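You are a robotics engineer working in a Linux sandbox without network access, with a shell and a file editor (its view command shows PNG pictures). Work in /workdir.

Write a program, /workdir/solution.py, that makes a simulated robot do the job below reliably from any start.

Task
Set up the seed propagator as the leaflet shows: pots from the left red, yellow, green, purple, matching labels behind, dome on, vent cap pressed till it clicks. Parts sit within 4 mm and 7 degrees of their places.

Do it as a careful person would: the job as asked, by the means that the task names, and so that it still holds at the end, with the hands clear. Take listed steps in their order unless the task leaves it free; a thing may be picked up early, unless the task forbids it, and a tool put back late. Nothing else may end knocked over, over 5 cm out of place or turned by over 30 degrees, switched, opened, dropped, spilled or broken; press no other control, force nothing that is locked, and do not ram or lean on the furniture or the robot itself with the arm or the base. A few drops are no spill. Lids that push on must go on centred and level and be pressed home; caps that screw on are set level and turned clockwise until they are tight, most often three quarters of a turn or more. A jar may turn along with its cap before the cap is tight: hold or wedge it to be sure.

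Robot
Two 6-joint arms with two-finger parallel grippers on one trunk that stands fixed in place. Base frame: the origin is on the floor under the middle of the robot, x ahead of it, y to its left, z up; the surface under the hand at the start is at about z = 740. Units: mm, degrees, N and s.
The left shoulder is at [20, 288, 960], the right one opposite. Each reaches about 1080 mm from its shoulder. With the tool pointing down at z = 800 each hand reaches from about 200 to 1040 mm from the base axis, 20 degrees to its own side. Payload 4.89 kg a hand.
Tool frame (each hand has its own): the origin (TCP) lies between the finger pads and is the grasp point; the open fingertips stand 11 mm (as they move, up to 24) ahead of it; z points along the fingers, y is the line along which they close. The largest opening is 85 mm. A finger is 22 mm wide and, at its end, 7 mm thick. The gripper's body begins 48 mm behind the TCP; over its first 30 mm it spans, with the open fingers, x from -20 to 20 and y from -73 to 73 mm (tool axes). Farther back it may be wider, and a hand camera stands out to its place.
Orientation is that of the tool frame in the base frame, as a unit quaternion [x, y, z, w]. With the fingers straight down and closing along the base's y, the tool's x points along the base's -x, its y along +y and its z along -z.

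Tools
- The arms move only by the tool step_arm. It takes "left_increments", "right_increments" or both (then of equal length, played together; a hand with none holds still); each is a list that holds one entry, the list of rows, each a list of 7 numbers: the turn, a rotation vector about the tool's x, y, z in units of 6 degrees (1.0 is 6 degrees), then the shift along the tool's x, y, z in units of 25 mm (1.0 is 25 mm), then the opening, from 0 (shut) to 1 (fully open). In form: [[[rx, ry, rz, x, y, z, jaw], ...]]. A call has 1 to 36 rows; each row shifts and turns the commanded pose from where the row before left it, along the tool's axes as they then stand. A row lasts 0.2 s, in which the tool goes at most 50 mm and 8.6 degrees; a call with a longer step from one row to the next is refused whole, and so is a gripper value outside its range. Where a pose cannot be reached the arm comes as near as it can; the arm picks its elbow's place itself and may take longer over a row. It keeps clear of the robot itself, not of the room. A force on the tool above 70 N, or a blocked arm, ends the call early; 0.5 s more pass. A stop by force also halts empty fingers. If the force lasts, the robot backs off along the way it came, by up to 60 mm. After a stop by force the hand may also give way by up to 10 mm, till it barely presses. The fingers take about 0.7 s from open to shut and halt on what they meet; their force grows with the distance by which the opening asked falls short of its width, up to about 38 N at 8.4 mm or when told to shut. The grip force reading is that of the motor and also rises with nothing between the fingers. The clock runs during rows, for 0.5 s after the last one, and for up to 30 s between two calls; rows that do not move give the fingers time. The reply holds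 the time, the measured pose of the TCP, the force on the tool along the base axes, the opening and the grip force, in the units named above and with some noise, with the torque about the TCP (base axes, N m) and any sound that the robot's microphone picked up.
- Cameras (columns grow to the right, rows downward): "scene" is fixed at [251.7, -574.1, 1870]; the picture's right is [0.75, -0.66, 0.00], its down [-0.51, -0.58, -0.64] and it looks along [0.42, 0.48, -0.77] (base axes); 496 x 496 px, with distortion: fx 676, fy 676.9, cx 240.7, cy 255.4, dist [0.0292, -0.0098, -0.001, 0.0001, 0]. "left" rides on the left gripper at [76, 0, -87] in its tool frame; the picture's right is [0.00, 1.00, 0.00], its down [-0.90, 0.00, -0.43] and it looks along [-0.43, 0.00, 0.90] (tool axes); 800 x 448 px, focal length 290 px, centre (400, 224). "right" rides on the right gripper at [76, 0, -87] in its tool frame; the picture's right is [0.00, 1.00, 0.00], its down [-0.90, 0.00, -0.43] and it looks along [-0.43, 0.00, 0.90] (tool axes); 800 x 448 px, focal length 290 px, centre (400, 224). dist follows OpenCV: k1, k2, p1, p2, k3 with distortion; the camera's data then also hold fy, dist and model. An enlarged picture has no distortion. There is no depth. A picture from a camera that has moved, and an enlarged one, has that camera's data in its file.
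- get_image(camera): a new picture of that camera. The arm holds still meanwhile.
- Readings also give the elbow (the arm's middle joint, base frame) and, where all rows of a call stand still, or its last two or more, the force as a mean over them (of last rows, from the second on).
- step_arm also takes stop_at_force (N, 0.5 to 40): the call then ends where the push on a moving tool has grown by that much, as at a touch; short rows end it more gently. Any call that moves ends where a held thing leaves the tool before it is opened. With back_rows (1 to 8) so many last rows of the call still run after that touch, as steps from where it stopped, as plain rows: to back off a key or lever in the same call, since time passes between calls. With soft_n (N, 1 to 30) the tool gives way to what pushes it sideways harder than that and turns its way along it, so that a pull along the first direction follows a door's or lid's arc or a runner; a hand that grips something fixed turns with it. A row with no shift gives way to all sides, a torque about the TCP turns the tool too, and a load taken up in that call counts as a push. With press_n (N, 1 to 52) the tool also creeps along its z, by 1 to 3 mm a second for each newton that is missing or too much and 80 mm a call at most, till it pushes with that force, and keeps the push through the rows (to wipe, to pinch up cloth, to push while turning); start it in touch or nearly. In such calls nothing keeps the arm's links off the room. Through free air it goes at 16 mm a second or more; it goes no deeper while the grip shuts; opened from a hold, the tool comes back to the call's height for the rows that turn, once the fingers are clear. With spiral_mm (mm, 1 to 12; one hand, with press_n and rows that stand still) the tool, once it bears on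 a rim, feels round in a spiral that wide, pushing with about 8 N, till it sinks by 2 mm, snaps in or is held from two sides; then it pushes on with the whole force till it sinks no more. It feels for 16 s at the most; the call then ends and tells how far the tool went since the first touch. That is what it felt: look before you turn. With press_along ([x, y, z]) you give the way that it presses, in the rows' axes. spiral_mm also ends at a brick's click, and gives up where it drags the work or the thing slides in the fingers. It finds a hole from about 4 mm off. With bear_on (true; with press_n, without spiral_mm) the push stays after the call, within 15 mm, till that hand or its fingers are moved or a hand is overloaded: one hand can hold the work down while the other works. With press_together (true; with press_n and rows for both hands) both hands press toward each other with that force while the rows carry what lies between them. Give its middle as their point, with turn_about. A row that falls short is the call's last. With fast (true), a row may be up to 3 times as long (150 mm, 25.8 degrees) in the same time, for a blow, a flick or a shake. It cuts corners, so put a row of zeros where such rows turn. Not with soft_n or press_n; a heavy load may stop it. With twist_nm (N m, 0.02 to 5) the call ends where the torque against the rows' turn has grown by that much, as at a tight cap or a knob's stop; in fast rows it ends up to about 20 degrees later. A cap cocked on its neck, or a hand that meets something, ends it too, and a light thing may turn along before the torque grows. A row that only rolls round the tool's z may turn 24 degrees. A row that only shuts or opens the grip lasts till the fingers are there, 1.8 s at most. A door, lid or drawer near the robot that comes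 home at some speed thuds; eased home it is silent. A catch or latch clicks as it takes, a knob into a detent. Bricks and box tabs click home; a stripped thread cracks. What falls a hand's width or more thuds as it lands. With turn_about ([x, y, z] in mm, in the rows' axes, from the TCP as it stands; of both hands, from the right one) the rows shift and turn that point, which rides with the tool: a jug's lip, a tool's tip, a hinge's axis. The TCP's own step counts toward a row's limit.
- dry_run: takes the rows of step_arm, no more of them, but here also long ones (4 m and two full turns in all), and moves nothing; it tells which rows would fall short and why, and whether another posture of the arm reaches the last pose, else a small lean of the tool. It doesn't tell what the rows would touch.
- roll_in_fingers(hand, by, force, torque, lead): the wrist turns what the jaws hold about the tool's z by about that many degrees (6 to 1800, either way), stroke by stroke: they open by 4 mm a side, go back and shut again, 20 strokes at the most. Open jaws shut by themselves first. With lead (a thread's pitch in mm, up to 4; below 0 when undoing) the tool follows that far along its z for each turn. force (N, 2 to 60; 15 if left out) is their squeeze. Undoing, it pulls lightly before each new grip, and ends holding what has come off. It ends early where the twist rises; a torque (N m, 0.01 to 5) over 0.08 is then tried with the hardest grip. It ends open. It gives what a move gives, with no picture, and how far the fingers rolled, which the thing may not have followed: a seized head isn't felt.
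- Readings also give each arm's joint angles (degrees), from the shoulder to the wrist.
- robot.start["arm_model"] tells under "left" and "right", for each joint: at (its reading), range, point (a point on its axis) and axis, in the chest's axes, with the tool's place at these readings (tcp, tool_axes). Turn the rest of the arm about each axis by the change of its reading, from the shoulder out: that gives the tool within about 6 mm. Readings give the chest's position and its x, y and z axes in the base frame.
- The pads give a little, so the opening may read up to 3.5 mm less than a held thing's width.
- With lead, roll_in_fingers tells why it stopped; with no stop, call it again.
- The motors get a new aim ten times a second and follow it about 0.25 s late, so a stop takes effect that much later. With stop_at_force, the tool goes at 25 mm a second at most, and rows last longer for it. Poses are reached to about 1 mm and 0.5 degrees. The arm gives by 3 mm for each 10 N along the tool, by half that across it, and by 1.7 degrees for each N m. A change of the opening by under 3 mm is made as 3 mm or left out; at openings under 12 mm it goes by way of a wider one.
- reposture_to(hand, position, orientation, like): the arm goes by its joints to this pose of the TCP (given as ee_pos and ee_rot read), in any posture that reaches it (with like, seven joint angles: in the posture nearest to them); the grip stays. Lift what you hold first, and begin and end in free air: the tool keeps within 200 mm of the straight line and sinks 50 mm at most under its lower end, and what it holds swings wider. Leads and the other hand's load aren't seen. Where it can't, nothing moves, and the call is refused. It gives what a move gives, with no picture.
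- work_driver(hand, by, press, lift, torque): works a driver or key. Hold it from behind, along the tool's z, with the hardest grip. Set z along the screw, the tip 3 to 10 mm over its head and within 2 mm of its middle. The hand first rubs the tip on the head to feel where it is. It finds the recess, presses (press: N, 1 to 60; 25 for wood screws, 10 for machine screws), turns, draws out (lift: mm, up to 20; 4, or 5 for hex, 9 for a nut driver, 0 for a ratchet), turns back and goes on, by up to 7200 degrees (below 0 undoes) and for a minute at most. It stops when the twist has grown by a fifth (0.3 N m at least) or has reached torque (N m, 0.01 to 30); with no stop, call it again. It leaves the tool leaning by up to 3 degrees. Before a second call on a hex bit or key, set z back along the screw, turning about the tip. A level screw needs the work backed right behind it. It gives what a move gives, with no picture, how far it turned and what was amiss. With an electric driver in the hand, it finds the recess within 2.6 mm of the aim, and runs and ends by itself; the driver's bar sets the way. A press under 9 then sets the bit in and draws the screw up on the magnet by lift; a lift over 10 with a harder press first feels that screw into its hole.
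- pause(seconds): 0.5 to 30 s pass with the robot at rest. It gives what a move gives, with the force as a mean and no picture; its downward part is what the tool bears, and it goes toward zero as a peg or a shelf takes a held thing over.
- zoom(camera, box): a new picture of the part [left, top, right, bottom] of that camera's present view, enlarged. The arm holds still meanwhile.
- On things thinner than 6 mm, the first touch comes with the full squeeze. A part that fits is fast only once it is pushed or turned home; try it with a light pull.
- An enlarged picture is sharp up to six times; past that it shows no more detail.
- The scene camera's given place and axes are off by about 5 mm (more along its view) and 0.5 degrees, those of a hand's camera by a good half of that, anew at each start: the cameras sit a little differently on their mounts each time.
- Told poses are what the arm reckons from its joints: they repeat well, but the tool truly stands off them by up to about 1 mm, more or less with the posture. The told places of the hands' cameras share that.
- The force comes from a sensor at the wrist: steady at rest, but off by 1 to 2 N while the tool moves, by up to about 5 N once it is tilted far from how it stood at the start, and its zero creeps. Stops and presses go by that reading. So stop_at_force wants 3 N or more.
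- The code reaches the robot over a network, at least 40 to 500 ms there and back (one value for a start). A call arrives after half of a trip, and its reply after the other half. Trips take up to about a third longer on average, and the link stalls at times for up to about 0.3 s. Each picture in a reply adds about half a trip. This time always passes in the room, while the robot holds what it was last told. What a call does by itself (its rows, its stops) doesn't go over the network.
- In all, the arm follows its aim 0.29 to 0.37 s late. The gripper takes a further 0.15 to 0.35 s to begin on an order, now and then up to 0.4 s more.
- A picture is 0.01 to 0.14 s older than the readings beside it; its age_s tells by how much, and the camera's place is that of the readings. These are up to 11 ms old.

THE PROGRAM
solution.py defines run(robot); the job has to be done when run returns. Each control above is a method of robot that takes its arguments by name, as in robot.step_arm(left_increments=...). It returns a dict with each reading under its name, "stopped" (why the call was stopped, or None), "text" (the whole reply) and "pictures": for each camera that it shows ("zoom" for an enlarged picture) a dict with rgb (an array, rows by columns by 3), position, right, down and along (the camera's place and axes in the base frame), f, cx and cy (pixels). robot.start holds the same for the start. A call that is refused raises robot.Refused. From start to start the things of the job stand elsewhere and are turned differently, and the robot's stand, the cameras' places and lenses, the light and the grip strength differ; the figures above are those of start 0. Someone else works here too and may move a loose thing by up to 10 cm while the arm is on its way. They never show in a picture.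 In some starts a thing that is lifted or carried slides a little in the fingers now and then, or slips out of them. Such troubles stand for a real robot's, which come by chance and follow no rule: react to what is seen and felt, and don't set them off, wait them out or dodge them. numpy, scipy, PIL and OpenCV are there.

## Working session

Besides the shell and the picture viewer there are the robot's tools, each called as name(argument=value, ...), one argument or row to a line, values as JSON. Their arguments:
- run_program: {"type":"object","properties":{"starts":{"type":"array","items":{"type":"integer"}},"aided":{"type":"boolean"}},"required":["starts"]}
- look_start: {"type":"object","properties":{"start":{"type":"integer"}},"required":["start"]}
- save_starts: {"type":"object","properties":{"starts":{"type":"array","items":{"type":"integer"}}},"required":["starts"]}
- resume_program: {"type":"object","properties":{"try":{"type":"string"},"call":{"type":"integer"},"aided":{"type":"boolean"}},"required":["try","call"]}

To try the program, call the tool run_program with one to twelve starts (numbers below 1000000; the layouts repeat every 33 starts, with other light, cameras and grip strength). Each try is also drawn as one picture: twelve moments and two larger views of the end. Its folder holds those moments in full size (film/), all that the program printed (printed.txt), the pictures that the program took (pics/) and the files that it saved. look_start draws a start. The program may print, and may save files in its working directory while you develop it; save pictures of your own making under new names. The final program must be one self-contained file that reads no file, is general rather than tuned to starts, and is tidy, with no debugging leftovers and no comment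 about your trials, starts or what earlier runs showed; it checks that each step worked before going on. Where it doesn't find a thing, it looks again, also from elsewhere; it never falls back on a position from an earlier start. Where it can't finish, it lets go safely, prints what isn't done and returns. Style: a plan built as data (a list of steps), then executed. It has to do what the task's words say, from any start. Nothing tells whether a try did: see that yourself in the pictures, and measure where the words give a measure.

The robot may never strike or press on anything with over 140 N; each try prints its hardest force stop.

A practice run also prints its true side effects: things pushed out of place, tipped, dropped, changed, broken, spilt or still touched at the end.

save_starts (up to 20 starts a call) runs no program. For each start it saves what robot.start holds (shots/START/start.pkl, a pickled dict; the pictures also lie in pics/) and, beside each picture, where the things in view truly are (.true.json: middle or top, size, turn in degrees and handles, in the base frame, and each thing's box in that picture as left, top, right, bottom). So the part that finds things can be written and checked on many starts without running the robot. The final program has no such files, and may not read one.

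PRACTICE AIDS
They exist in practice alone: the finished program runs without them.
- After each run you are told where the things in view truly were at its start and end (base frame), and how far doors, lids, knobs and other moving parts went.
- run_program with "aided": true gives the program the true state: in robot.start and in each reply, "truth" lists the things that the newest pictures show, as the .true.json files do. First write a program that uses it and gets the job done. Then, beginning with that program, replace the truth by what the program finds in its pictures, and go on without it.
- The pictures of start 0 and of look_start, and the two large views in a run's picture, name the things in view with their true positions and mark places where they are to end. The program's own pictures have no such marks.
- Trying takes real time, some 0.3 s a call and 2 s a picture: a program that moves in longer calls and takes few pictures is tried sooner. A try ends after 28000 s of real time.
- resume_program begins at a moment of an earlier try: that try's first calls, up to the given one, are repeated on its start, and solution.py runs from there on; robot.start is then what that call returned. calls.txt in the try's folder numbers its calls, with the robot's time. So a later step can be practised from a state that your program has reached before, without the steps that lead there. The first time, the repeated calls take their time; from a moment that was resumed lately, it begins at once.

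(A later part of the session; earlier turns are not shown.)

```bash
cd /workdir && cat src/dev.py && cat src/exp.py && cat build.sh && cat lg.sh && ls runs | tr '\n' ' ' && grep -h "search_fallen" runs/025_*/log.txt | cut -c1-160 | head -80
```

```text
# ======== development wrapper (not part of the final program)
import json as _json, pickle as _pickle, time as _time, os as _os, traceback as _tb
_LOG = []; _FITS = []
_STATE = dict(truth={}, n=0, calls=0)
_NAMES = {"trough": "stoneware trough", "plate": "pot plate", "dome": "clear dome", "cap": "vent cap", "propagator": "stoneware trough",
          "red label": "tomato label", "yellow label": "pepper label", "green label": "basil label", "purple label": "eggplant label",
          **{f"{c} pot": f"{c} seedling pot" for c in ROW}}
def _log(*a):
    _LOG.append(f"[{_STATE['calls']}] " + " ".join(str(x) for x in a))
_TRUE = {}
def _note_truth(ts):
    for t in ts:
        if 'centre' not in t: continue
        o = _TRUE.get(t['name']); _TRUE[t['name']] = t
        held = [_NAMES[a.load.name] for a in _STATE['arms'] if a.load is not None]
        if t['name'] in held: _TRUE.pop(t['name'])
        elif o and norm(np.subtract(o['centre'], t['centre'])) > 4:
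            _log('MOVED', t['name'], o['centre'], t['centre'], 'yaw', o.get('yaw'), t.get('yaw'), 'tilt', t.get('tilt'))
_STATE['arms'] = []
_ai = Arm.__init__
def _ainit(s, *a):
    _ai(s, *a); _STATE['arms'].append(s)
Arm.__init__ = _ainit
class _Spy:
    def __init__(s, robot):
        s._r = robot; s.start = robot.start; s.Refused = robot.Refused; s.rec = [("start", None, robot.start)]
    def __getattr__(s, name):
        def call(**kw):
            _STATE['calls'] += 1
            r = getattr(s._r, name)(**kw)
            if 'truth' in r:
                _STATE['truth'] = {t['name']: t for t in r['truth']}
                _note_truth(r['truth'])
            q = {k: v for k, v in r.items() if k not in ('pictures',)}
            q['pictures'] = {c: {**p, 'rgb': cv2.imencode('.png', p['rgb'])[1]} for c, p in r.get('pictures', {}).items()}
            s.rec.append((name, kw, q))
            if name == 'step_arm':
                h = 'left' if 'left_increments' in kw else 'right'
                o = {k: v for k, v in kw.items() if 'incr' not in k}
                extra = [l for l in r['text'].split('\n') if not l.startswith(('left_', 'right_', 'clock', 'chest', 'stopped', 'left joints', 'right joints'))]
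                _log('  step', h, len(kw[h + '_increments'][0]), o or '', r[h + '_ee_pos'], 'F', r[h + '_wrist_force'], 'w', r[h + '_width'], 't', r['clock'], (r['stopped'] or '').replace('the force on the tool changed by as much as was asked; the commanded pose now lies on the row', 'TOUCH').split('TOUCH')[0] + ('TOUCH' if 'as was asked' in (r['stopped'] or '') else ''), extra or '')
            return r
        return call
def _err(part, pose):
    t = _STATE['truth'].get(_NAMES.get(part.name))
    if not t or 'centre' not in t: return ''
    e = carry(pose, (0, 0, part.shape.height / 2)) - t['centre']
    dy = wrap(heading(pose) - t['yaw'], part.shape.symmetry) if part.shape.symmetry else 0
    return f"ERR {e.round(1)} {dy:.1f} tilt {slant(pose):.1f}/{t.get('tilt')}"
_depth = [0]
def _wrapfit(f, kind):
    def g(views, part, arg, others, *more):
        _depth[0] += 1
        try: s = f(views, part, arg, others, *more)
        finally: _depth[0] -= 1
        views = views if isinstance(views, list) else [views]
        if _depth[0] == 0 and views:
            view = views[-1]
            _log(kind, part.name + ('[cal]' if kind == 'track' and view._call != _STATE['calls'] or _STATE.get('cal') == _STATE['calls'] else ''), 'OK' if s.is_sure else 'no', f"h{s.share:.2f} s{s.support:.2f} c{s.colour:.2f} m{s.merit:.2f}", s.pose[:3, 3].round(1), f"{heading(s.pose):.1f} t{slant(s.pose):.1f}", _err(part, s.pose))
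            _FITS.append(dict(call=view._call, calls=[v._call for v in views], allblinds=[[(p, tuple(vars(o).values())) for p, o in v.blinds] for v in views], kind=kind, name=part.name, held=part.holder is not None, pose=part.pose, arg=(arg.pivot, arg.spread) if kind == 'track' else arg, more=more,
                              others=[(p, tuple(vars(o).values())) for p, o in others], blinds=[(p, tuple(vars(o).values())) for p, o in view.blinds],
                              mount=inv(view.told) @ view.camera, got=s.pose, sure=s.is_sure, truth=_STATE['truth'].get(_NAMES.get(part.name)),
                              edges=part.shape.edges if part.name == 'propagator' else None, solids=[tuple(vars(o).values()) for o in part.shape.solids]))
            for view in views if s.share and (kind != 'search' or s.is_sure) else []:
                if not hasattr(view, '_im'):
                    view._im = np.ascontiguousarray(view._rgb[:, :, ::-1])
                e, _ = in_view(view, part, s.pose, others)
                for u in view.project(carry(s.pose, e[:, :3])):
                    cv2.circle(view._im, tuple((u * 16).astype(int).tolist()), 14, (255, 0, 255) if s.is_sure else (0, 0, 255), -1, cv2.LINE_AA, 4)
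                cv2.imwrite(f"ov{view._call:03d}.jpg", view._im)
        return s
    return g
search_fallen = _wrapfit(search_fallen, 'search_fallen'); track = _wrapfit(track, 'track'); search = _wrapfit(search, 'search')
_vi = View.__init__
def _vinit(s, picture, mount, blinds):
    _vi(s, picture, mount, blinds); s._rgb = np.array(picture['rgb']); s._call = _STATE['calls']
    cv2.imwrite(f"ov{s._call:03d}.jpg", s._rgb[:, :, ::-1])
View.__init__ = _vinit
_fm = fit_mount
def fit_mount(sights, parts):
    m, p, e = _fm(sights, parts); _STATE['cal'] = _STATE['calls']
    _log('mount', m[:3, 3].round(2), turn_between(np.eye(4), m).round(2), 'misfit', round(e, 2), len(sights), [(q.name, _err(q, v)) for q, v in p.items()])
    return m, p, e
_pr = Planner.best
def _choose(s):
    t0 = _time.process_time(); c, r = _pr(s)
    if r is None:
        _log('route', s.part.name, 'NONE'); return c, r
    t = s.part.pose @ r.tool
    _log('route', s.part.name, round(c), r.tool[:3, 3].round(0), r.arm.side, 'w', r.width, 'slant', round(180 - slant(t)), 'rel', round(180 - slant(r.tool)), 'yaw', round(heading(t @ DOWN)), 'turn', r.turn, f"{_time.process_time() - t0:.0f}s")
    return c, r
Planner.best = _choose
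_print = print
def print(*a):
    _log('PRINT', *a)
    if a[0] not in ('gap', 'seat'): _print(f"[{_STATE['calls']}]", *a)
_run = run
def run(robot):
    spy = _Spy(robot); t0 = _time.process_time()
    try:
        _run(spy)
    except Exception:
        _print(_tb.format_exc()[-900:])
    finally:
        _print('calls', _STATE['calls'], 'cpu', round(_time.process_time() - t0))
        open('log.txt', 'w').write('\n'.join(_LOG) + '\n')
        _pickle.dump((spy.rec, _FITS), open('rec.pkl', 'wb'))


# ======== experiment: drop things on the way and let the program recover
_VICTIMS = None
_cross = Bench.cross
def _cross2(bench, arm, goal, opening):
    global _VICTIMS, _RNG
    part = arm.load
    if part is not None and _VICTIMS is None:
        _RNG = np.random.default_rng(int(bench.trough.pose[0, 3] * 1000) % 100000)
        _VICTIMS = {str(_RNG.choice(ROW)) + " pot", "cap"} | {str(c) + " label" for c in _RNG.choice(ROW, 2, replace=False)} | {str(_RNG.choice(["plate", "dome", ""]))}
        _print("victims", _VICTIMS)
    if part is not None and part.name in _VICTIMS:
        _VICTIMS.discard(part.name); rng = _RNG
        small = part.shape.radius < 50
        lift = rng.uniform(20, 60) if small else rng.uniform(25, 60)
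        arm.move(raised(arm.pose, lift))
        toward = (bench.trough.middle - part.middle) * (1, 1, 0); toward /= norm(toward)
        d = rng.uniform(0, 50) if lift > 45 else 0
        tilt = rng.uniform(0, 15) if 'label' in part.name or not small else rng.uniform(20, 45)
        for sign in rng.permutation([-1, 1]):
            g = frame(toward * d) @ arm.pose @ frame(pitch=tilt * sign)
            if arm.reaches(g) and bench.room(arm, [g]) > 3:
                arm.move(g, pace=20); break
        arm.load = None; part.holder, part.is_astray = None, True
        j = arm.jaws; arm.set_jaws(min(arm.grasp.width + 25, 85))
        arm.move(raised(arm.pose, 30)); arm.set_jaws(j)
        raise Trouble(f"EXP dropped the {part.name}")
    return _cross(bench, arm, goal, opening)
Bench.cross = _cross2
#!/bin/bash
cd /workdir
if [ "$1" = final ]; then cat src/p[1-7]*_*.py > solution.py; else cat src/p[1-7]*_*.py src/dev.py ${1:+src/$1.py} > solution.py; fi
python3 -c "import solution" && wc -l solution.py
#!/bin/bash
# lg.sh run from to [nosteps]
awk -v a=$2 -v b=$3 '{n=substr($1,2,length($1)-2)+0; if(n>=a&&n<=b)print}' /workdir/runs/$1/log.txt | { if [ -n "$4" ]; then grep -v "  step"; else cat; fi; } | uniq | grep -v "track.*\[cal\]" | sed 's/  */ /g' | cut -c1-190
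003_start31 004_start31 005_start0 005_start14 005_start15 005_start17 005_start2 005_start22 005_start23 005_start25 005_start31 005_start7 006_start22 007_start31 008_start31 009_start31 010_start31 011_start31 012_start32 013_start31 014_start31 014_start32 015_start0 015_start14 015_start16 015_start2 015_start23 015_start7 016_start31 017_start1 017_start10 017_start11 017_start12 017_start13 017_start3 017_start4 017_start5 017_start6 017_start7 017_start8 017_start9 018_start34 018_start36 018_start40 018_start41 018_start42 018_start45 019_start10 019_start11 019_start16 019_start7 020_start34 020_start36 020_start41 020_start42 021_start34 021_start36 021_start40 021_start41 021_start42 021_start45 022_start100 022_start101 022_start102 022_start103 022_start104 022_start105 022_start106 022_start107 022_start108 022_start109 022_start110 022_start111 023_start101 023_start102 023_start103 023_start104 023_start106 023_start110 023_start112 023_start113 023_start114 023_start115 023_start116 023_start117 024_start117 024_start118 024_start119 024_start120 024_start121 024_start122 024_start123 024_start124 024_start125 024_start126 024_start127 024_start128 025_start125 025_start130 025_start131 025_start132 025_start133 025_start134 025_start135 025_start136 [73] search_fallen plate OK h1.00 s0.96 c1.00 m0.76 [813.1 358.  752.1] -0.2 t0.6 ERR [-0.8 -0.2  0.1] -0.2 tilt 0.6/0
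[155] search_fallen green pot OK h1.00 s0.87 c0.96 m0.74 [824.9 -96.5 751.7] -136.9 t0.3 ERR [ 0.9 -0.6  0.2] 0.0 tilt 0.3/0
[246] search_fallen green label OK h1.00 s0.83 c0.99 m0.56 [ 852.8 -166.3  772.2] -89.7 t116.5 ERR [ 0.  -0.2 -0.4] 0.3 tilt 116.5/117
[295] search_fallen purple label OK h1.00 s0.91 c0.84 m0.62 [908.6 -81.3 766.7] 83.6 t88.4 ERR [ 0.2 -0.9  0.3] 0.6 tilt 88.4/90
[356] search_fallen cap OK h1.00 s0.79 c0.73 m0.70 [ 943.1 -150.   750.9] 137.8 t2.7 ERR [ 0.7 -1.  -1.1] 0.0 tilt 2.7/0
[374] search_fallen cap OK h1.00 s0.72 c0.82 m0.73 [ 963.1 -139.7  752. ] -0.2 t9.0 ERR [-0.1 -0.1 -0.1] 0.0 tilt 9.0/0
[69] search_fallen plate OK h1.00 s0.91 c1.00 m0.80 [817.9 368.  751.4] -0.2 t0.5 ERR [ 0.8 -0.1 -0.6] -0.2 tilt 0.5/0
[151] search_fallen green pot OK h1.00 s0.94 c0.99 m0.82 [820.6 -87.9 751.2] -93.2 t0.1 ERR [-1.5  0.1 -0.3] 0.0 tilt 0.1/0
[207] search_fallen red label OK h1.00 s0.85 c1.00 m0.73 [890.3 -80.1 752.1] 86.9 t62.0 ERR [-0.7 -0.8 -0.8] -0.1 tilt 62.0/62
[287] search_fallen purple label OK h0.68 s0.91 c0.98 m0.70 [915.4  97.6 740.4] 94.4 t89.2 ERR [-1.  -0.1 -0.3] 0.4 tilt 89.2/90
[308] search_fallen purple label OK h1.00 s0.77 c1.00 m0.72 [594.8 138.5 740.8] -40.4 t88.0 ERR [0.8 0.2 0.5] 0.6 tilt 88.0/90
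[379] search_fallen cap OK h1.00 s0.91 c1.00 m0.81 [1007.2 -113.6  739.1] -0.0 t0.3 ERR [-0.9 -0.6 -0.9] 0.0 tilt 0.3/0
[69] search_fallen plate OK h1.00 s0.92 c1.00 m0.76 [819.  380.7 752. ] -0.4 t0.3 ERR [ 1.  -0.4 -0. ] -0.4 tilt 0.3/0
[167] search_fallen purple pot OK h1.00 s0.95 c0.81 m0.76 [ 739.8 -156.8  752.7] 137.5 t0.3 ERR [-0.3 -0.7  1.2] 0.0 tilt 0.3/0
[207] search_fallen red label OK h1.00 s0.86 c1.00 m0.74 [858.8 -68.5 772.7] 86.1 t114.9 ERR [-0.6 -0.8  0.6] 1.1 tilt 114.9/115
[315] search_fallen purple label OK h1.00 s0.79 c0.81 m0.64 [898.3 -74.5 767.8] -86.5 t91.1 ERR [-0.2 -0.8  0.4] 0.5 tilt 91.1/90
[392] search_fallen cap OK h1.00 s0.90 c0.98 m0.79 [ 961.2 -115.8  752.6] -0.0 t0.3 ERR [ 0.2 -0.8  0.6] 0.0 tilt 0.3/0
[107] search_fallen yellow pot OK h0.87 s0.55 c0.96 m0.64 [800.2 -46.8 757.9] 72.6 t75.5 ERR [ 1.8 -0.6  0.5] 0.0 tilt 75.5/76
[195] search_fallen red label OK h1.00 s0.73 c0.99 m0.56 [ 858.8 -117.9  776.5] -99.1 t101.9 ERR [ 0.6 -0.8  0. ] -9.1 tilt 101.9/102
[205] search_fallen red label OK h0.95 s0.77 c0.98 m0.64 [ 842.1 -111.1  762.5] 2.4 t117.5 ERR [ 0.2 -0.   0.6] 0.4 tilt 117.5/119
[235] search_fallen yellow label OK h0.97 s0.85 c0.64 m0.55 [ 871.3 -161.9  754.9] -100.6 t91.1 ERR [ 1.5 -0.9  1.5] 0.4 tilt 91.1/90
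[249] search_fallen yellow label OK h1.00 s0.87 c0.57 m0.53 [ 862.3 -159.7  755.8] 75.8 t91.5 ERR [0.2 0.1 2.2] -0.2 tilt 91.5/90
[255] search_fallen yellow label OK h1.00 s0.93 c0.69 m0.51 [ 862.2 -159.7  756.8] 75.9 t92.2 ERR [0.1 0.  3. ] -0.1 tilt 92.2/90
[349] search_fallen red label OK h1.00 s0.92 c1.00 m0.75 [ 604.9 -121.4  742.6] -89.6 t88.3 ERR [ 0.4 -0.6  2.2] 0.4 tilt 88.3/90
[424] search_fallen cap OK h1.00 s0.90 c0.95 m0.69 [ 983.8 -177.   747.1] 49.0 t21.4 ERR [ 0.7 -1.   0.5] 0.0 tilt 21.4/21
[71] search_fallen plate OK h1.00 s0.97 c1.00 m0.79 [816.1 306.1 752.1] 0.6 t0.5 ERR [0.1 2.  0.1] -0.4 tilt 0.5/0
[108] search_fallen red pot OK h1.00 s0.99 c1.00 m0.83 [ 790.1 -224.1  751.8] 0.0 t0.3 ERR [-0.8 -0.2  0.3] 0.0 tilt 0.3/0
[167] search_fallen green pot OK h1.00 s0.96 c0.85 m0.75 [ 815.2 -117.1  751.9] 0.0 t0.4 ERR [-1.7 -0.3  0.4] 0.0 tilt 0.4/0
[243] search_fallen yellow label OK h0.85 s0.75 c0.79 m0.58 [ 904.1 -210.9  754.7] -81.3 t92.1 ERR [-1.7 -0.7  0.9] -0.3 tilt 92.1/90
[295] search_fallen green label OK h1.00 s0.87 c0.91 m0.74 [ 756.2 -216.6  753.5] -94.1 t91.3 ERR [-1.4 -0.2  0. ] -0.1 tilt 91.3/90
[362] search_fallen dome OK h0.99 s0.81 c1.00 m0.62 [818.  456.3 752.9] -179.9 t0.6 ERR [0.1 1.9 1.4] 0.1 tilt 0.6/0
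[402] search_fallen cap OK h0.91 s0.90 c0.99 m0.81 [ 990.1 -149.7  739.7] 0.0 t0.6 ERR [-1.9 -0.8 -0.3] 0.0 tilt 0.6/0
[417] search_fallen cap OK h0.99 s0.84 c0.82 m0.63 [893.3 -72.8 761.5] 24.9 t153.0 ERR [-0.8 -0.4 -0.6] 0.0 tilt 153.0/153
[92] search_fallen red pot OK h0.96 s0.61 c0.97 m0.68 [756.5 -38.4 770.1] -90.9 t76.5 ERR [ 0.3 -1.2  1.3] 0.0 tilt 76.5/76
[113] search_fallen red pot OK h1.00 s0.75 c0.96 m0.69 [550.4 263.  757.4] 28.1 t75.8 ERR [-0.9  2.  -0.1] 0.0 tilt 75.8/76
[212] search_fallen red label OK h1.00 s0.87 c0.99 m0.71 [863.2  31.1 773.7] 91.2 t116.8 ERR [0.  2.9 1. ] 1.2 tilt 116.8/118
[264] search_fallen yellow label OK h1.00 s0.81 c0.86 m0.65 [959.9 -54.  753.3] 112.1 t87.8 ERR [ 1.  -1.1  1.1] 0.1 tilt 87.8/90
[283] search_fallen yellow label OK h1.00 s0.89 c0.79 m0.71 [ 601.  -109.8  742.7] 111.5 t88.9 ERR [ 1.  -0.7  2.1] 0.5 tilt 88.9/90
[395] search_fallen cap OK h1.00 s0.85 c0.88 m0.68 [951.8  -1.3 752.9] -0.0 t0.7 ERR [ 0.9 -1.3  0.9] 0.0 tilt 0.7/0
[65] search_fallen plate OK h0.99 s0.95 c1.00 m0.80 [817.9 375.7 752.5] 0.0 t0.2 ERR [-0.1  0.7  0.5] 0.0 tilt 0.2/0
[125] search_fallen yellow pot OK h1.00 s0.95 c0.84 m0.79 [731.2 -80.7 752.4] -0.0 t0.2 ERR [-0.8 -0.8  0.9] 0.0 tilt 0.2/0
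[218] search_fallen yellow label OK h1.00 s0.82 c0.96 m0.68 [ 902.8 -147.7  770. ] 65.3 t111.6 ERR [-1.  -1.   1.1] 0.3 tilt 111.6/112
[228] search_fallen yellow label OK h1.00 s0.81 c0.95 m0.68 [ 903.2 -148.2  769.8] 66.5 t110.9 ERR [-0.4 -1.1  1.1] 0.5 tilt 110.9/112
[238] search_fallen yellow label OK h1.00 s0.84 c0.95 m0.68 [ 903.9 -148.4  769. ] 67.3 t110.4 ERR [-0.5 -1.1  0.5] 0.3 tilt 110.4/111
[248] search_fallen yellow label OK h1.00 s0.81 c0.95 m0.69 [ 904.  -148.9  769.3] 68.4 t110.1 ERR [-1.2 -1.2  0.9] 0.4 tilt 110.1/111
[258] search_fallen yellow label OK h1.00 s0.81 c0.95 m0.69 [ 904.1 -149.   769.6] -111.8 t110.3 ERR [-1.1 -0.4  1.1] 0.2 tilt 110.3/111
[268] search_fallen yellow label OK h1.00 s0.80 c0.94 m0.69 [ 904.5 -149.1  769.4] -111.4 t109.8 ERR [-0.6 -0.5  1.1] -0.4 tilt 109.8/110
[278] search_fallen yellow label OK h0.95 s0.79 c0.93 m0.67 [ 907.1 -147.7  755. ] 66.7 t91.1 ERR [-0.1 -1.2  1.6] -0.3 tilt 91.1/90
[316] search_fallen purple label OK h0.93 s0.82 c1.00 m0.68 [911.8 -76.5 753.9] -78.9 t89.8 ERR [-1.1 -1.3  1. ] 0.1 tilt 89.8/90
[336] search_fallen purple label OK h1.00 s0.80 c0.94 m0.68 [ 563.6 -108.8  743.4] 60.9 t91.3 ERR [-0.6 -1.2  1.9] -0.1 tilt 91.3/90
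[378] search_fallen yellow label OK h1.00 s0.81 c0.95 m0.73 [ 936.9 -174.   754.5] 69.6 t90.5 ERR [ 0.  -1.5  1.3] 0.6 tilt 90.5/90
[420] search_fallen dome OK h0.98 s0.81 c1.00 m0.66 [837.9 438.4 752.8] 175.1 t0.2 ERR [-0.   0.2  1.3] 0.1 tilt 0.2/0
[438] search_fallen dome OK h0.99 s0.89 c1.00 m0.68 [836.8 424.7 752.2] 175.6 t0.4 ERR [-0.1  0.4  0.7] 0.6 tilt 0.4/0
[475] search_fallen cap OK h1.00 s0.92 c0.90 m0.63 [973.5 -99.4 750.4] 48.9 t29.2 ERR [-0.6 -1.3  1.4] 0.0 tilt 29.2/29
[495] search_fallen cap OK h1.00 s0.84 c0.42 m0.45 [ 570.3 -119.1  740. ] 137.6 t1.3 ERR [ 0.2 -1.   0. ] 0.0 tilt 1.3/0
[501] search_fallen cap OK h1.00 s0.86 c0.45 m0.43 [ 570.5 -119.2  739.8] 137.6 t2.4 ERR [ 0.2 -1.  -0.2] 0.0 tilt 2.4/0
[507] search_fallen cap OK h1.00 s0.80 c0.59 m0.55 [ 569.8 -119.1  740.4] -9.9 t0.3 ERR [-0.2 -1.1  0.4] 0.0 tilt 0.3/0
[513] search_fallen cap no h1.00 s0.49 c0.54 m0.30 [ 910.5 -457.6  737.3] -84.7 t37.5 ERR [ 340.4 -344.4   -4.4] 0.0 tilt 37.5/0
[520] search_fallen cap OK h1.00 s0.87 c0.50 m0.52 [ 570.9 -117.9  740.3] 0.0 t0.5 ERR [0.8 0.1 0.3] 0.0 tilt 0.5/0
[527] search_fallen cap OK h0.93 s0.59 c0.70 m0.48 [ 888.3 -471.   758.5] -40.7 t118.9 ERR [ 318.2 -345.9    6.7] 0.0 tilt 118.9/0
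[533] search_fallen cap no h0.96 s0.44 c0.53 m0.23 [903.8 -70.5 764.1] -140.7 t129.5 ERR [327.6  47.5  11. ] 0.0 tilt 129.5/0
[540] search_fallen cap OK h0.49 s0.59 c0.46 m0.23 [ 908.7 -157.6  756.8] -1.9 t102.0 ERR [330.9 -40.3   7.2] 0.0 tilt 102.0/0
[547] search_fallen cap OK h0.95 s0.51 c0.79 m0.47 [1052.5 -476.5  750.4] -88.0 t122.6 ERR [ 482.5 -351.8   -1.9] 0.0 tilt 122.6/0
[554] search_fallen cap OK h0.75 s0.50 c0.47 m0.21 [905.7 -69.  759.8] -66.6 t100.0 ERR [327.9  48.2  10.4] 0.0 tilt 100.0/0
[560] search_fallen cap no h1.00 s0.41 c0.68 m0.28 [1035.9  170.6  791.2] 20.1 t61.2 ERR [472.3 291.4  47. ] 0.0 tilt 61.2/0
[566] search_fallen cap OK h0.61 s0.66 c0.64 m0.60 [409.8 389.3 742.1] -134.5 t86.5 ERR [-168.2  507.1   -5.4] 0.0 tilt 86.5/0
[572] search_fallen cap no h1.00 s0.49 c0.36 m0.25 [923.6 336.8 748.6] 154.7 t98.6 ERR [353.4 446.9  -0.6] 0.0 tilt 98.6/0
[578] search_fallen cap no h1.00 s0.50 c0.68 m0.37 [940.2 748.4 756.3] 83.0 t145.0 ERR [370.1 861.8   1.7] 0.0 tilt 145.0/0
[585] search_fallen cap OK h1.00 s0.81 c0.44 m0.45 [ 570.1 -119.3  740.1] 0.0 t0.8 ERR [ 0.1 -1.2  0.1] 0.0 tilt 0.8/0
[591] search_fallen cap OK h1.00 s0.88 c0.44 m0.41 [ 570.3 -119.3  740.2] 0.0 t1.6 ERR [ 0.1 -1.1  0.2] 0.0 tilt 1.6/0
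[597] search_fallen cap OK h1.00 s0.81 c0.58 m0.55 [ 569.8 -119.   740.3] -32.5 t1.7 ERR [-0.  -1.1  0.3] 0.0 tilt 1.7/0
[603] search_fallen cap OK h1.00 s0.51 c0.53 m0.30 [ 910.6 -458.1  736.8] -0.0 t37.4 ERR [ 340.6 -344.9   -4.9] 0.0 tilt 37.4/0
[610] search_fallen cap OK h1.00 s0.89 c0.51 m0.53 [ 570.6 -117.8  740.1] -32.4 t0.6 ERR [0.7 0.2 0.1] 0.0 tilt 0.6/0
[617] search_fallen cap OK h0.94 s0.69 c0.68 m0.55 [ 913.9 -484.3  733.3] -60.6 t121.9 ERR [ 343.7 -359.5  -18.9] 0.0 tilt 121.9/0
[623] search_fallen cap OK h0.50 s0.54 c0.56 m0.27 [890.9 -73.2 743.9] 22.5 t71.6 ERR [328.4  45.8  -1.5] 0.0 tilt 71.6/0
[630] search_fallen cap no h0.95 s0.40 c0.44 m0.18 [ 862.6 -139.7  767.2] 158.2 t63.4 ERR [293.8 -28.8  22.7] 0.0 tilt 63.4/0
[637] search_fallen cap OK h0.89 s0.62 c0.62 m0.44 [1028.4 -482.9  736.3] -163.3 t125.3 ERR [ 458.4 -358.3  -16.3] 0.0 tilt 125.3/0
[644] search_fallen cap OK h0.60 s0.52 c0.61 m0.33 [900.8 -66.2 751.5] -146.6 t84.4 ERR [323.4  49.    4.3] 0.0 tilt 84.4/0
[650] search_fallen cap no h1.00 s0.40 c0.56 m0.30 [1046.2  176.6  805.3] -143.7 t85.6 ERR [468.7 292.   57.9] 0.0 tilt 85.6/0
[656] search_fallen cap OK h0.67 s0.71 c0.60 m0.58 [409.4 397.1 734.4] 82.3 t85.3 ERR [-168.6  515.   -12.9] 0.0 tilt 85.3/0
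```

```bash
cd /workdir && cat src/p6_steps.py && cat src/p7_plan.py
```

```text
# ---------------------------------------------------------------- the steps


def calibrate(bench, side):
    """Learns how a hand's camera sits, by looking at the plate or the pots from all round."""
    arm = bench.arms[side]
    wanted = [part for part in bench.parts.values() if part.shape in (PLATE, POT)]
    plate = bench.parts["plate"]
    missing = bench.find(wanted, [arm], lambda missing: plate not in missing or len(missing) < 3)
    marks = [plate] if plate not in missing else [part for part in wanted if part not in missing]
    if not marks:
        raise Trouble(f"the {side} camera shows neither the plate nor a pot")
    centre = np.mean([part.middle for part in marks], axis=0)
    views = []
    for yaw, lean, aside in CALIBRATION_VIEWS:
        pose = viewpoint(centre, 255, yaw * arm.sign, lean) @ frame((0, aside * arm.sign, 0))
        if arm.reaches(pose):
            bench.travel(arm, pose, FULL_OPENING)
            views.append(arm.look(np.vstack([extent(part, 15) for part in marks])))
    for shift in (6.0, 1.0):
        seen = []
        for view, part in ((view, part) for view in views for part in marks):
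            view.camera, others = view.told @ arm.mount, bench.solids(part)
            sighting = track([view], part, resting(part, shift, shift, shift / 5, shift / 8), others)
            if sighting.is_sure:
                seen.append((view, part, in_view(view, part, sighting.pose, others)[0], sighting.pose))
        if len({view for view, *_ in seen}) < 3:
            raise Trouble(f"too few views bear out the {side} camera's place")
        mount, poses, misfit = fit_mount(seen, marks)
        arm.mount = mount
        for part, pose in poses.items():
            part.pose = pose
    if misfit > 1.0:
        arm.mount = np.eye(4)
        raise Trouble(f"the views of the {side} camera disagree")
    arm.is_calibrated = True


def survey(bench):
    """Finds every part that isn't known yet, the large ones first."""
    unknown = [part for part in bench.parts.values() if part.pose is None]
    missing = bench.find(sorted(unknown, key=lambda part: -part.shape.radius), bench.arms.values())
    if missing:
        raise Trouble("not found: " + ", ".join(part.name for part in missing))
    labels = [part for part in bench.known() if part.shape is LABEL]
    level = frame((0, 0, TABLE), np.median([heading(label.pose) for label in labels]))
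    outline = np.vstack([carry(inv(level) @ part.pose, part.shape.edges[:, :3])
                         for part in bench.known() if part.shape in (POT, LABEL, CAP)])
    low, high = outline.min(axis=0)[:2], outline.max(axis=0)[:2]
    board = box(*(high - low) / 2 + BOARD_MARGIN, 0, BOARD - 3, *(low + high) / 2)
    bench.fixtures = [(level, board)] + [(label.pose, LABEL.stand) for label in labels]


def offset(part, pose):
    """How far the part's middle is from where it would be at that pose, and by what angle."""
    shift = norm(part.middle - carry(pose, (0, 0, part.shape.height / 2)))
    turn = wrap(heading(inv(pose) @ part.pose), part.shape.symmetry) if part.shape.symmetry else 0
    return shift, np.hypot(turn, slant(part.pose, pose))


def is_home(part):
    shift, angle = offset(part, part.place)
    return shift < 3.2 and angle < 5.5


def hover(part, tool, opening, height):
    """A pose of the tool at the part, drawn back until the fingertips are that high above the part."""
    way = np.array([0, 0, 1]) - tool[2, 1] * tool[:3, 1]
    tips = carry(tool, hand_surface(round(opening)))[:, 2].min()
    top = carry(part.pose, (0, 0, part.shape.height))[2] if part.shape.radius > 50 else part.heights.max()
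    return frame(way / way[2] * (top + height - tips)) @ tool


def close_in(bench, part, grasp):
    """Brings the open fingers round the part, and shuts them; a pinch feels for the floor."""
    arm, goal, expected = grasp.arm, part.pose @ grasp.tool, part.pose
    extra = 3 * (grasp.turn is None)
    bench.misses.append(goal)
    has_touched = arm.feel(goal @ frame((0, 0, extra)), pace=1.5 if extra else 3)
    if norm(arm.pose[:3, 3] - goal[:3, 3]) > 3 + extra:
        raise Trouble(f"the fingers met something on their way to the {part.name}")
    if has_touched:
        arm.move(raised(arm.pose, 1))
    sighting = bench.confirm(arm.look(extent(part, 10)), part, 1.5)
    if sighting.share > 0.2 and not (sighting.is_sure and offset(part, expected)[0] < 4):
        raise Trouble(f"the {part.name} isn't between the fingers")
    arm.take(part, grasp)
    bench.misses.clear()


def drag_clear(bench, part):
    """Slides a low part, under the shut fingertips, to where there is more room round it."""
    arm, pose = Planner(bench, part).poke(bench.arms.values())
    body = carry(part.pose, part.shape.all_edges[:, :3])
    solids = [(place, solid) for place, solid in bench.solids(part)
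              if carry(place, solid.centre + solid.half)[2] > part.heights.min() + 1]

    def room(shift):
        if clearance(body + shift / 2, solids) < 0 or clearance(arm.bulk(frame(shift) @ raised(pose, 6), 0), solids) < 2:
            return -1
        return clearance(body + shift, solids) - 0.05 * shift[0]

    shift = max((shift for length in (15, 30, 45) for shift in circle(length, 0, 16)[:, :3]), key=room)
    bench.travel(arm, raised(pose, 15), 0.0)
    part.is_astray = True
    arm.feel(raised(pose, -25), force=4, pace=1.5)
    arm.press(4, shift)
    arm.move(raised(arm.pose, 40), pace=10)
    bench.misses.clear()


def choose_grasp(bench, part):
    for _ in range(3):
        cost, grasp = Planner(bench, part).best()
        is_awkward = np.ptp(part.heights) < 30 and (cost > 100 or len(bench.misses) > 1)
        if part.shape.radius > 50 or not (is_awkward or cost > 200):
            break
        drag_clear(bench, part)
        bench.find_again(part)
    if cost > 200:
        raise Trouble(f"neither hand can take the {part.name} to its place")
    return grasp


def pick(bench, part):
    """Takes the part and lifts it off."""
    for count in range(5):
        grasp = choose_grasp(bench, part)
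        arm, expected = grasp.arm, part.pose
        bench.travel(arm, hover(part, part.pose @ grasp.tool, grasp.opening, 22), grasp.opening)
        sighting = bench.confirm(arm.look(extent(part, 25)), part)
        if max(offset(part, expected)) < 5 if sighting.is_sure else count and sighting.share < 0.2:
            break
        if not sighting.is_sure:
            bench.find_again(part)
    else:
        raise Trouble(f"the {part.name} doesn't stay put")
    arm.move(hover(part, part.pose @ grasp.tool, grasp.opening, 8))
    close_in(bench, part, grasp)
    for hand in bench.arms.values():
        hand.heard_click = False
    arm.move(raised(arm.pose, 18), pace=8)


def look_at_load(bench, arm):
    """Measures how the load is held; one that can't be made out is laid aside."""
    part = arm.load
    if not any(bench.follow_load(arm, arm.look(extent(part, margin))) for margin in (10, 30)):
        lay_aside(bench, arm)
        raise Trouble(f"the {part.name} didn't show in the fingers")


def hand_over(bench, part):
    """Passes a part that was picked up askew to the other hand, which takes it the right way."""
    giver = part.holder
    look_at_load(bench, giver)
    meeting = Planner(bench, part).meeting(replace(giver.grasp, tool=inv(giver.hold)), 1)
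    if meeting is None:
        lay_aside(bench, giver)
        raise Trouble(f"the {part.name} had to be laid aside for a new grasp")
    grasp, pose = meeting
    taker = grasp.arm
    bench.travel(giver, pose @ inv(giver.hold))
    look_at_load(bench, giver)
    taker.jaws = grasp.opening
    taker.move(*(part.pose @ grasp.tool @ frame((0, 0, -back)) for back in (110, 45)))
    if not bench.confirm(taker.look(extent(part, 20)), part).is_sure:
        raise Trouble(f"the other hand doesn't see the {part.name}")
    taker.move(part.pose @ grasp.tool @ frame((0, 0, -30)), pace=10)
    close_in(bench, part, grasp)
    giver.release()
    giver.move(giver.pose @ frame((0, 0, -100)), pace=12)


def lay_aside(bench, arm):
    """Sets the load down on a free spot of the table, turned so that it is easy to take again."""
    part = arm.load
    lying = replace(part, pose=arm.lie, holder=None, has_fallen=True)
    centred = frame((*-lying.middle[:2], TABLE - lying.heights.min())) @ arm.lie
    options = []
    for yaw in (0, 45, -45, 90, -90) if part.shape.radius < 50 else (0,):
        poses = (frame((x, arm.sign * y, 0), yaw) @ centred for x in (580, 530) for y in (120, 240, 0))
        pose = next((pose for pose in poses if arm.reaches(raised(pose, 45) @ inv(arm.hold))
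                     and bench.room(arm, [pose @ inv(arm.hold)]) > 25), None)
        if pose is not None:
            options.append((Planner(bench, replace(lying, pose=pose)).best()[0], pose))
    if options:
        bench.travel(arm, raised(cheapest(options)[1], 45) @ inv(arm.hold))
    arm.feel(raised(arm.pose, TABLE - 10 - part.heights.min()))
    arm.release()
    part.is_astray = True
    arm.move(raised(arm.pose, 60), pace=10)


def look_at_seat(bench, arm, part):
    """A picture of a part and what is round its seat, by which the seat is measured anew; or None."""
    view = arm.look(np.vstack([extent(part, 10), around(part.place[:3, 3], 75)]))
    if not bench.follow_trough([view]):
        return None
    if part.parent is not bench.trough:
        bench.confirm_seated(view, part.parent)
    return view


def over_seat(arm, height):
    """The tool's pose at which its load is that high above its seat."""
    return raised(arm.load.place @ frame(yaw=arm.grasp.turn), height) @ inv(arm.hold)


def gap(part):
    return part.pose[2, 3] - part.place[2, 3]


def line_up(bench, part):
    """Carries the held part to its seat, and lines it up just above that by sight."""
    arm, height = part.holder, part.shape.entry + 6
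    clear = max(Planner(bench, part).level - part.place[2, 3], height + 15)
    bench.travel(arm, over_seat(arm, clear))
    for count in range(8):
        look_at_load(bench, arm)
        if look_at_seat(bench, arm, part) is None:
            bench.find_again(bench.trough)
            raise Trouble("the trough wasn't where it had been")
        turn, arm.grasp.turn = arm.grasp.turn, Planner(bench, part).final_turn(arm)
        if arm.grasp.turn is None:
            break
        edges = carry(arm.hold, part.shape.edges[:, :3])
        error = norm((carry(arm.pose, edges) - carry(over_seat(arm, height), edges))[:, :2], axis=1).max()
        if arm.grasp.turn != turn:
            bench.travel(arm, over_seat(arm, clear))
        elif gap(part) < height + 6 and error < 1.0 + 0.15 * count:
            return
        else:
            level = max(gap(part), height)
            across = (raised(arm.pose, level - gap(part)), over_seat(arm, level)) if error > 4 else ()
            arm.move(*across, over_seat(arm, height), pace=10)
    arm.grasp.turn = None
    raise Trouble(f"the {part.name} can't be lined up from this grasp")


def set_down(bench, part):
    """Lowers the held part into its seat by touch, and lets go."""
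    arm, entry = part.holder, part.shape.entry
    arm.feel(over_seat(arm, entry + 1), over_seat(arm, -4))
    if gap(part) > 2.5:
        print("gap", "first", part.name, round(gap(part), 1))
        arm.feel(over_seat(arm, -4), force=13, pace=1)
    height = gap(part)
    print("gap", part.name, round(height, 1))
    if height > 4:
        bench.misses.append(over_seat(arm, 0))
        if part.shape.is_flat and abs(entry - height) < 6:
            arm.correct_hold(entry - height)
        raise Trouble(f"the {part.name} stuck {height:.0f} mm above its seat")
    bench.misses.clear()
    arm.release()
    arm.move(hover(part, arm.pose, arm.opening, 25), pace=10)


def sight_on_seat(bench, views, part):
    """Fits a part that should be seated to the pictures."""
    tip = np.degrees(1 / part.shape.radius)
    home = replace(part, pose=levelled(part.pose, part.place[2, 3]))
    snug, loose = resting(home, 1, 0.7, tip, tip / 4), resting(home, 2.5, 3, 2 * tip, 2 * tip)
    sighting = track_either(views, home, snug, loose, bench.solids(part))[0]
    print("seat", part.name, (inv(part.parent.pose) @ sighting.pose)[:3, 3].round(1), round(slant(sighting.pose), 1))
    return sighting


def note_seated(part, pose):
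    part.pose, part.is_seated, part.has_fallen = levelled(pose, part.place[2, 3]), True, False


def review(bench, *parts):
    """Looks at parts that should be seated from two sides, and makes sure that each sits in its place."""
    target = np.mean([part.middle for part in parts], axis=0)
    points = np.vstack([extent(part, 40) for part in parts])
    for _ in range(2):
        views = bench.look_round(bench.free_arm(target), target, 230, points, PAIRED_VIEWS)
        if bench.follow_trough(views):
            break
        bench.find_again(bench.trough)
    for part in parts:
        sighting = sight_on_seat(bench, views, part)
        part.is_seated, part.has_fallen = False, True
        if not sighting.is_sure:
            part.is_astray = True
            raise Trouble(f"the {part.name} doesn't show in its place")
        part.pose = sighting.pose
        if not is_home(part):
            shift, angle = offset(part, part.place)
            raise Trouble(f"the {part.name} sits {shift:.0f} mm and {angle:.0f} degrees off its place")
        note_seated(part, sighting.pose)


def inspect(bench, arm, part):
    """Checks a seated part from where the hand is; in any doubt, it is looked at from two sides."""
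    view = look_at_seat(bench, arm, part)
    sighting = sight_on_seat(bench, [view] if view else [], part)
    if sighting.is_sure and is_home(replace(part, pose=sighting.pose)):
        note_seated(part, sighting.pose)
    else:
        review(bench, part)


def seat(bench, name):
    """Gets a part from wherever it is onto its seat."""
    part = bench.parts[name]
    if part.is_astray:
        bench.find_again(part)
    if part.holder is None and is_home(part):
        return review(bench, part)
    if part.parent is bench.trough:
        bench.measure_trough(part.holder or choose_grasp(bench, part).arm)
    if part.holder is None:
        pick(bench, part)
    if part.holder.grasp.turn is None:
        hand_over(bench, part)
    arm = part.holder
    line_up(bench, part)
    set_down(bench, part)
    inspect(bench, arm, part)


def look_over(bench):
    """Checks all pots and labels once more, and sets in anew any that has been disturbed."""
    parts = [part for part in bench.parts.values() if part.shape in (POT, LABEL)]
    for part in parts:
        if not part.is_seated:
            seat(bench, part.name)
    review(bench, *parts)


def press_home(bench, name):
    """Presses on the middle of a part with shut fingers until it clicks."""
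    part = bench.parts[name]

    def has_clicked():
        return any(arm.heard_click for arm in bench.arms.values())

    if has_clicked():
        part.is_astray = False
    elif not part.is_seated:
        seat(bench, name)
    arm, pose = Planner(bench, part).poke(bench.arms.values())
    bench.travel(arm, raised(pose, 30), 0.0)
    inspect(bench, arm, part)
    pose = Planner(bench, part).poke([arm])[1]
    bench.travel(arm, raised(pose, 8), 0.0)
    arm.feel(raised(pose, -3), force=4, pace=1)
    for force in (20, 32, 45):
        arm.press(force)
        if has_clicked():
            break
    arm.move(raised(arm.pose, 45), pace=10)
    if not has_clicked():
        part.is_seated = False
        raise Trouble(f"the {part.name} didn't click")
    inspect(bench, arm, part)


def back_off(bench):
    """Frees the hands from whatever they touch, and keeps what they hold."""
    for arm in sorted(bench.arms.values(), key=lambda arm: arm.load is not None):
        if arm.load is None and arm.jaws < arm.opening - 2:
            arm.set_jaws(arm.opening + PUT_PLAY)
        if bench.room(arm, [arm.pose]) < 15 or arm.pose[2, 3] < TABLE + 60:
            arm.move(raised(arm.pose, 20) if arm.load else arm.pose @ frame((0, 0, -45)), pace=8)


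def clear_hands(bench):
    for arm in bench.arms.values():
        if arm.load is not None:
            lay_aside(bench, arm)
    for arm in bench.arms.values():
        bench.park(arm)


# ---------------------------------------------------------------- the plan

@dataclass(eq=False)
class Step:
    title: str
    action: object
    arguments: tuple = ()
    group: str = None    # the steps of a group may be done in any order


PLAN = [
    Step("calibrate the left camera", calibrate, ("left",)),
    Step("calibrate the right camera", calibrate, ("right",)),
    Step("find all parts", survey),
    Step("set the plate into the trough", seat, ("plate",)),
    *(Step(f"set the {colour} pot in", seat, (f"{colour} pot",), "pots") for colour in ROW),
    *(Step(f"stick the {colour} label in", seat, (f"{colour} label",), "labels") for colour in ROW),
    Step("look the pots and labels over", look_over),
    Step("put the dome on", seat, ("dome",)),
    Step("set the vent cap on", seat, ("cap",)),
    Step("press the vent cap home", press_home, ("cap",)),
    Step("take the hands away", clear_hands),
]
ATTEMPTS = 10


def attempt(bench, step, after_trouble):
    """Does a step once; tells whether it worked."""
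    try:
        if after_trouble:
            back_off(bench)
        step.action(bench, *step.arguments)
        return True
    except (Trouble, bench.refusal) as trouble:
        print(f"Trying to {step.title}: {trouble}.")
        return False


def run(robot):
    bench = Bench(robot)
    pending, failures, went_well = list(PLAN), Counter(), True
    while pending and failures[pending[0]] < ATTEMPTS:
        step = pending[0]
        went_well = attempt(bench, step, not went_well)
        if went_well:
            pending.remove(step)
            continue
        failures[step] += 1
        if step.group and failures[step] == 3 and not any(arm.load for arm in bench.arms.values()):
            pending.remove(step)
            pending.insert(sum(other.group == step.group for other in pending), step)
    if pending:
        any(attempt(bench, PLAN[-1], True) for _ in range(3))
        print("Not done:", "; ".join(step.title for step in pending))
```

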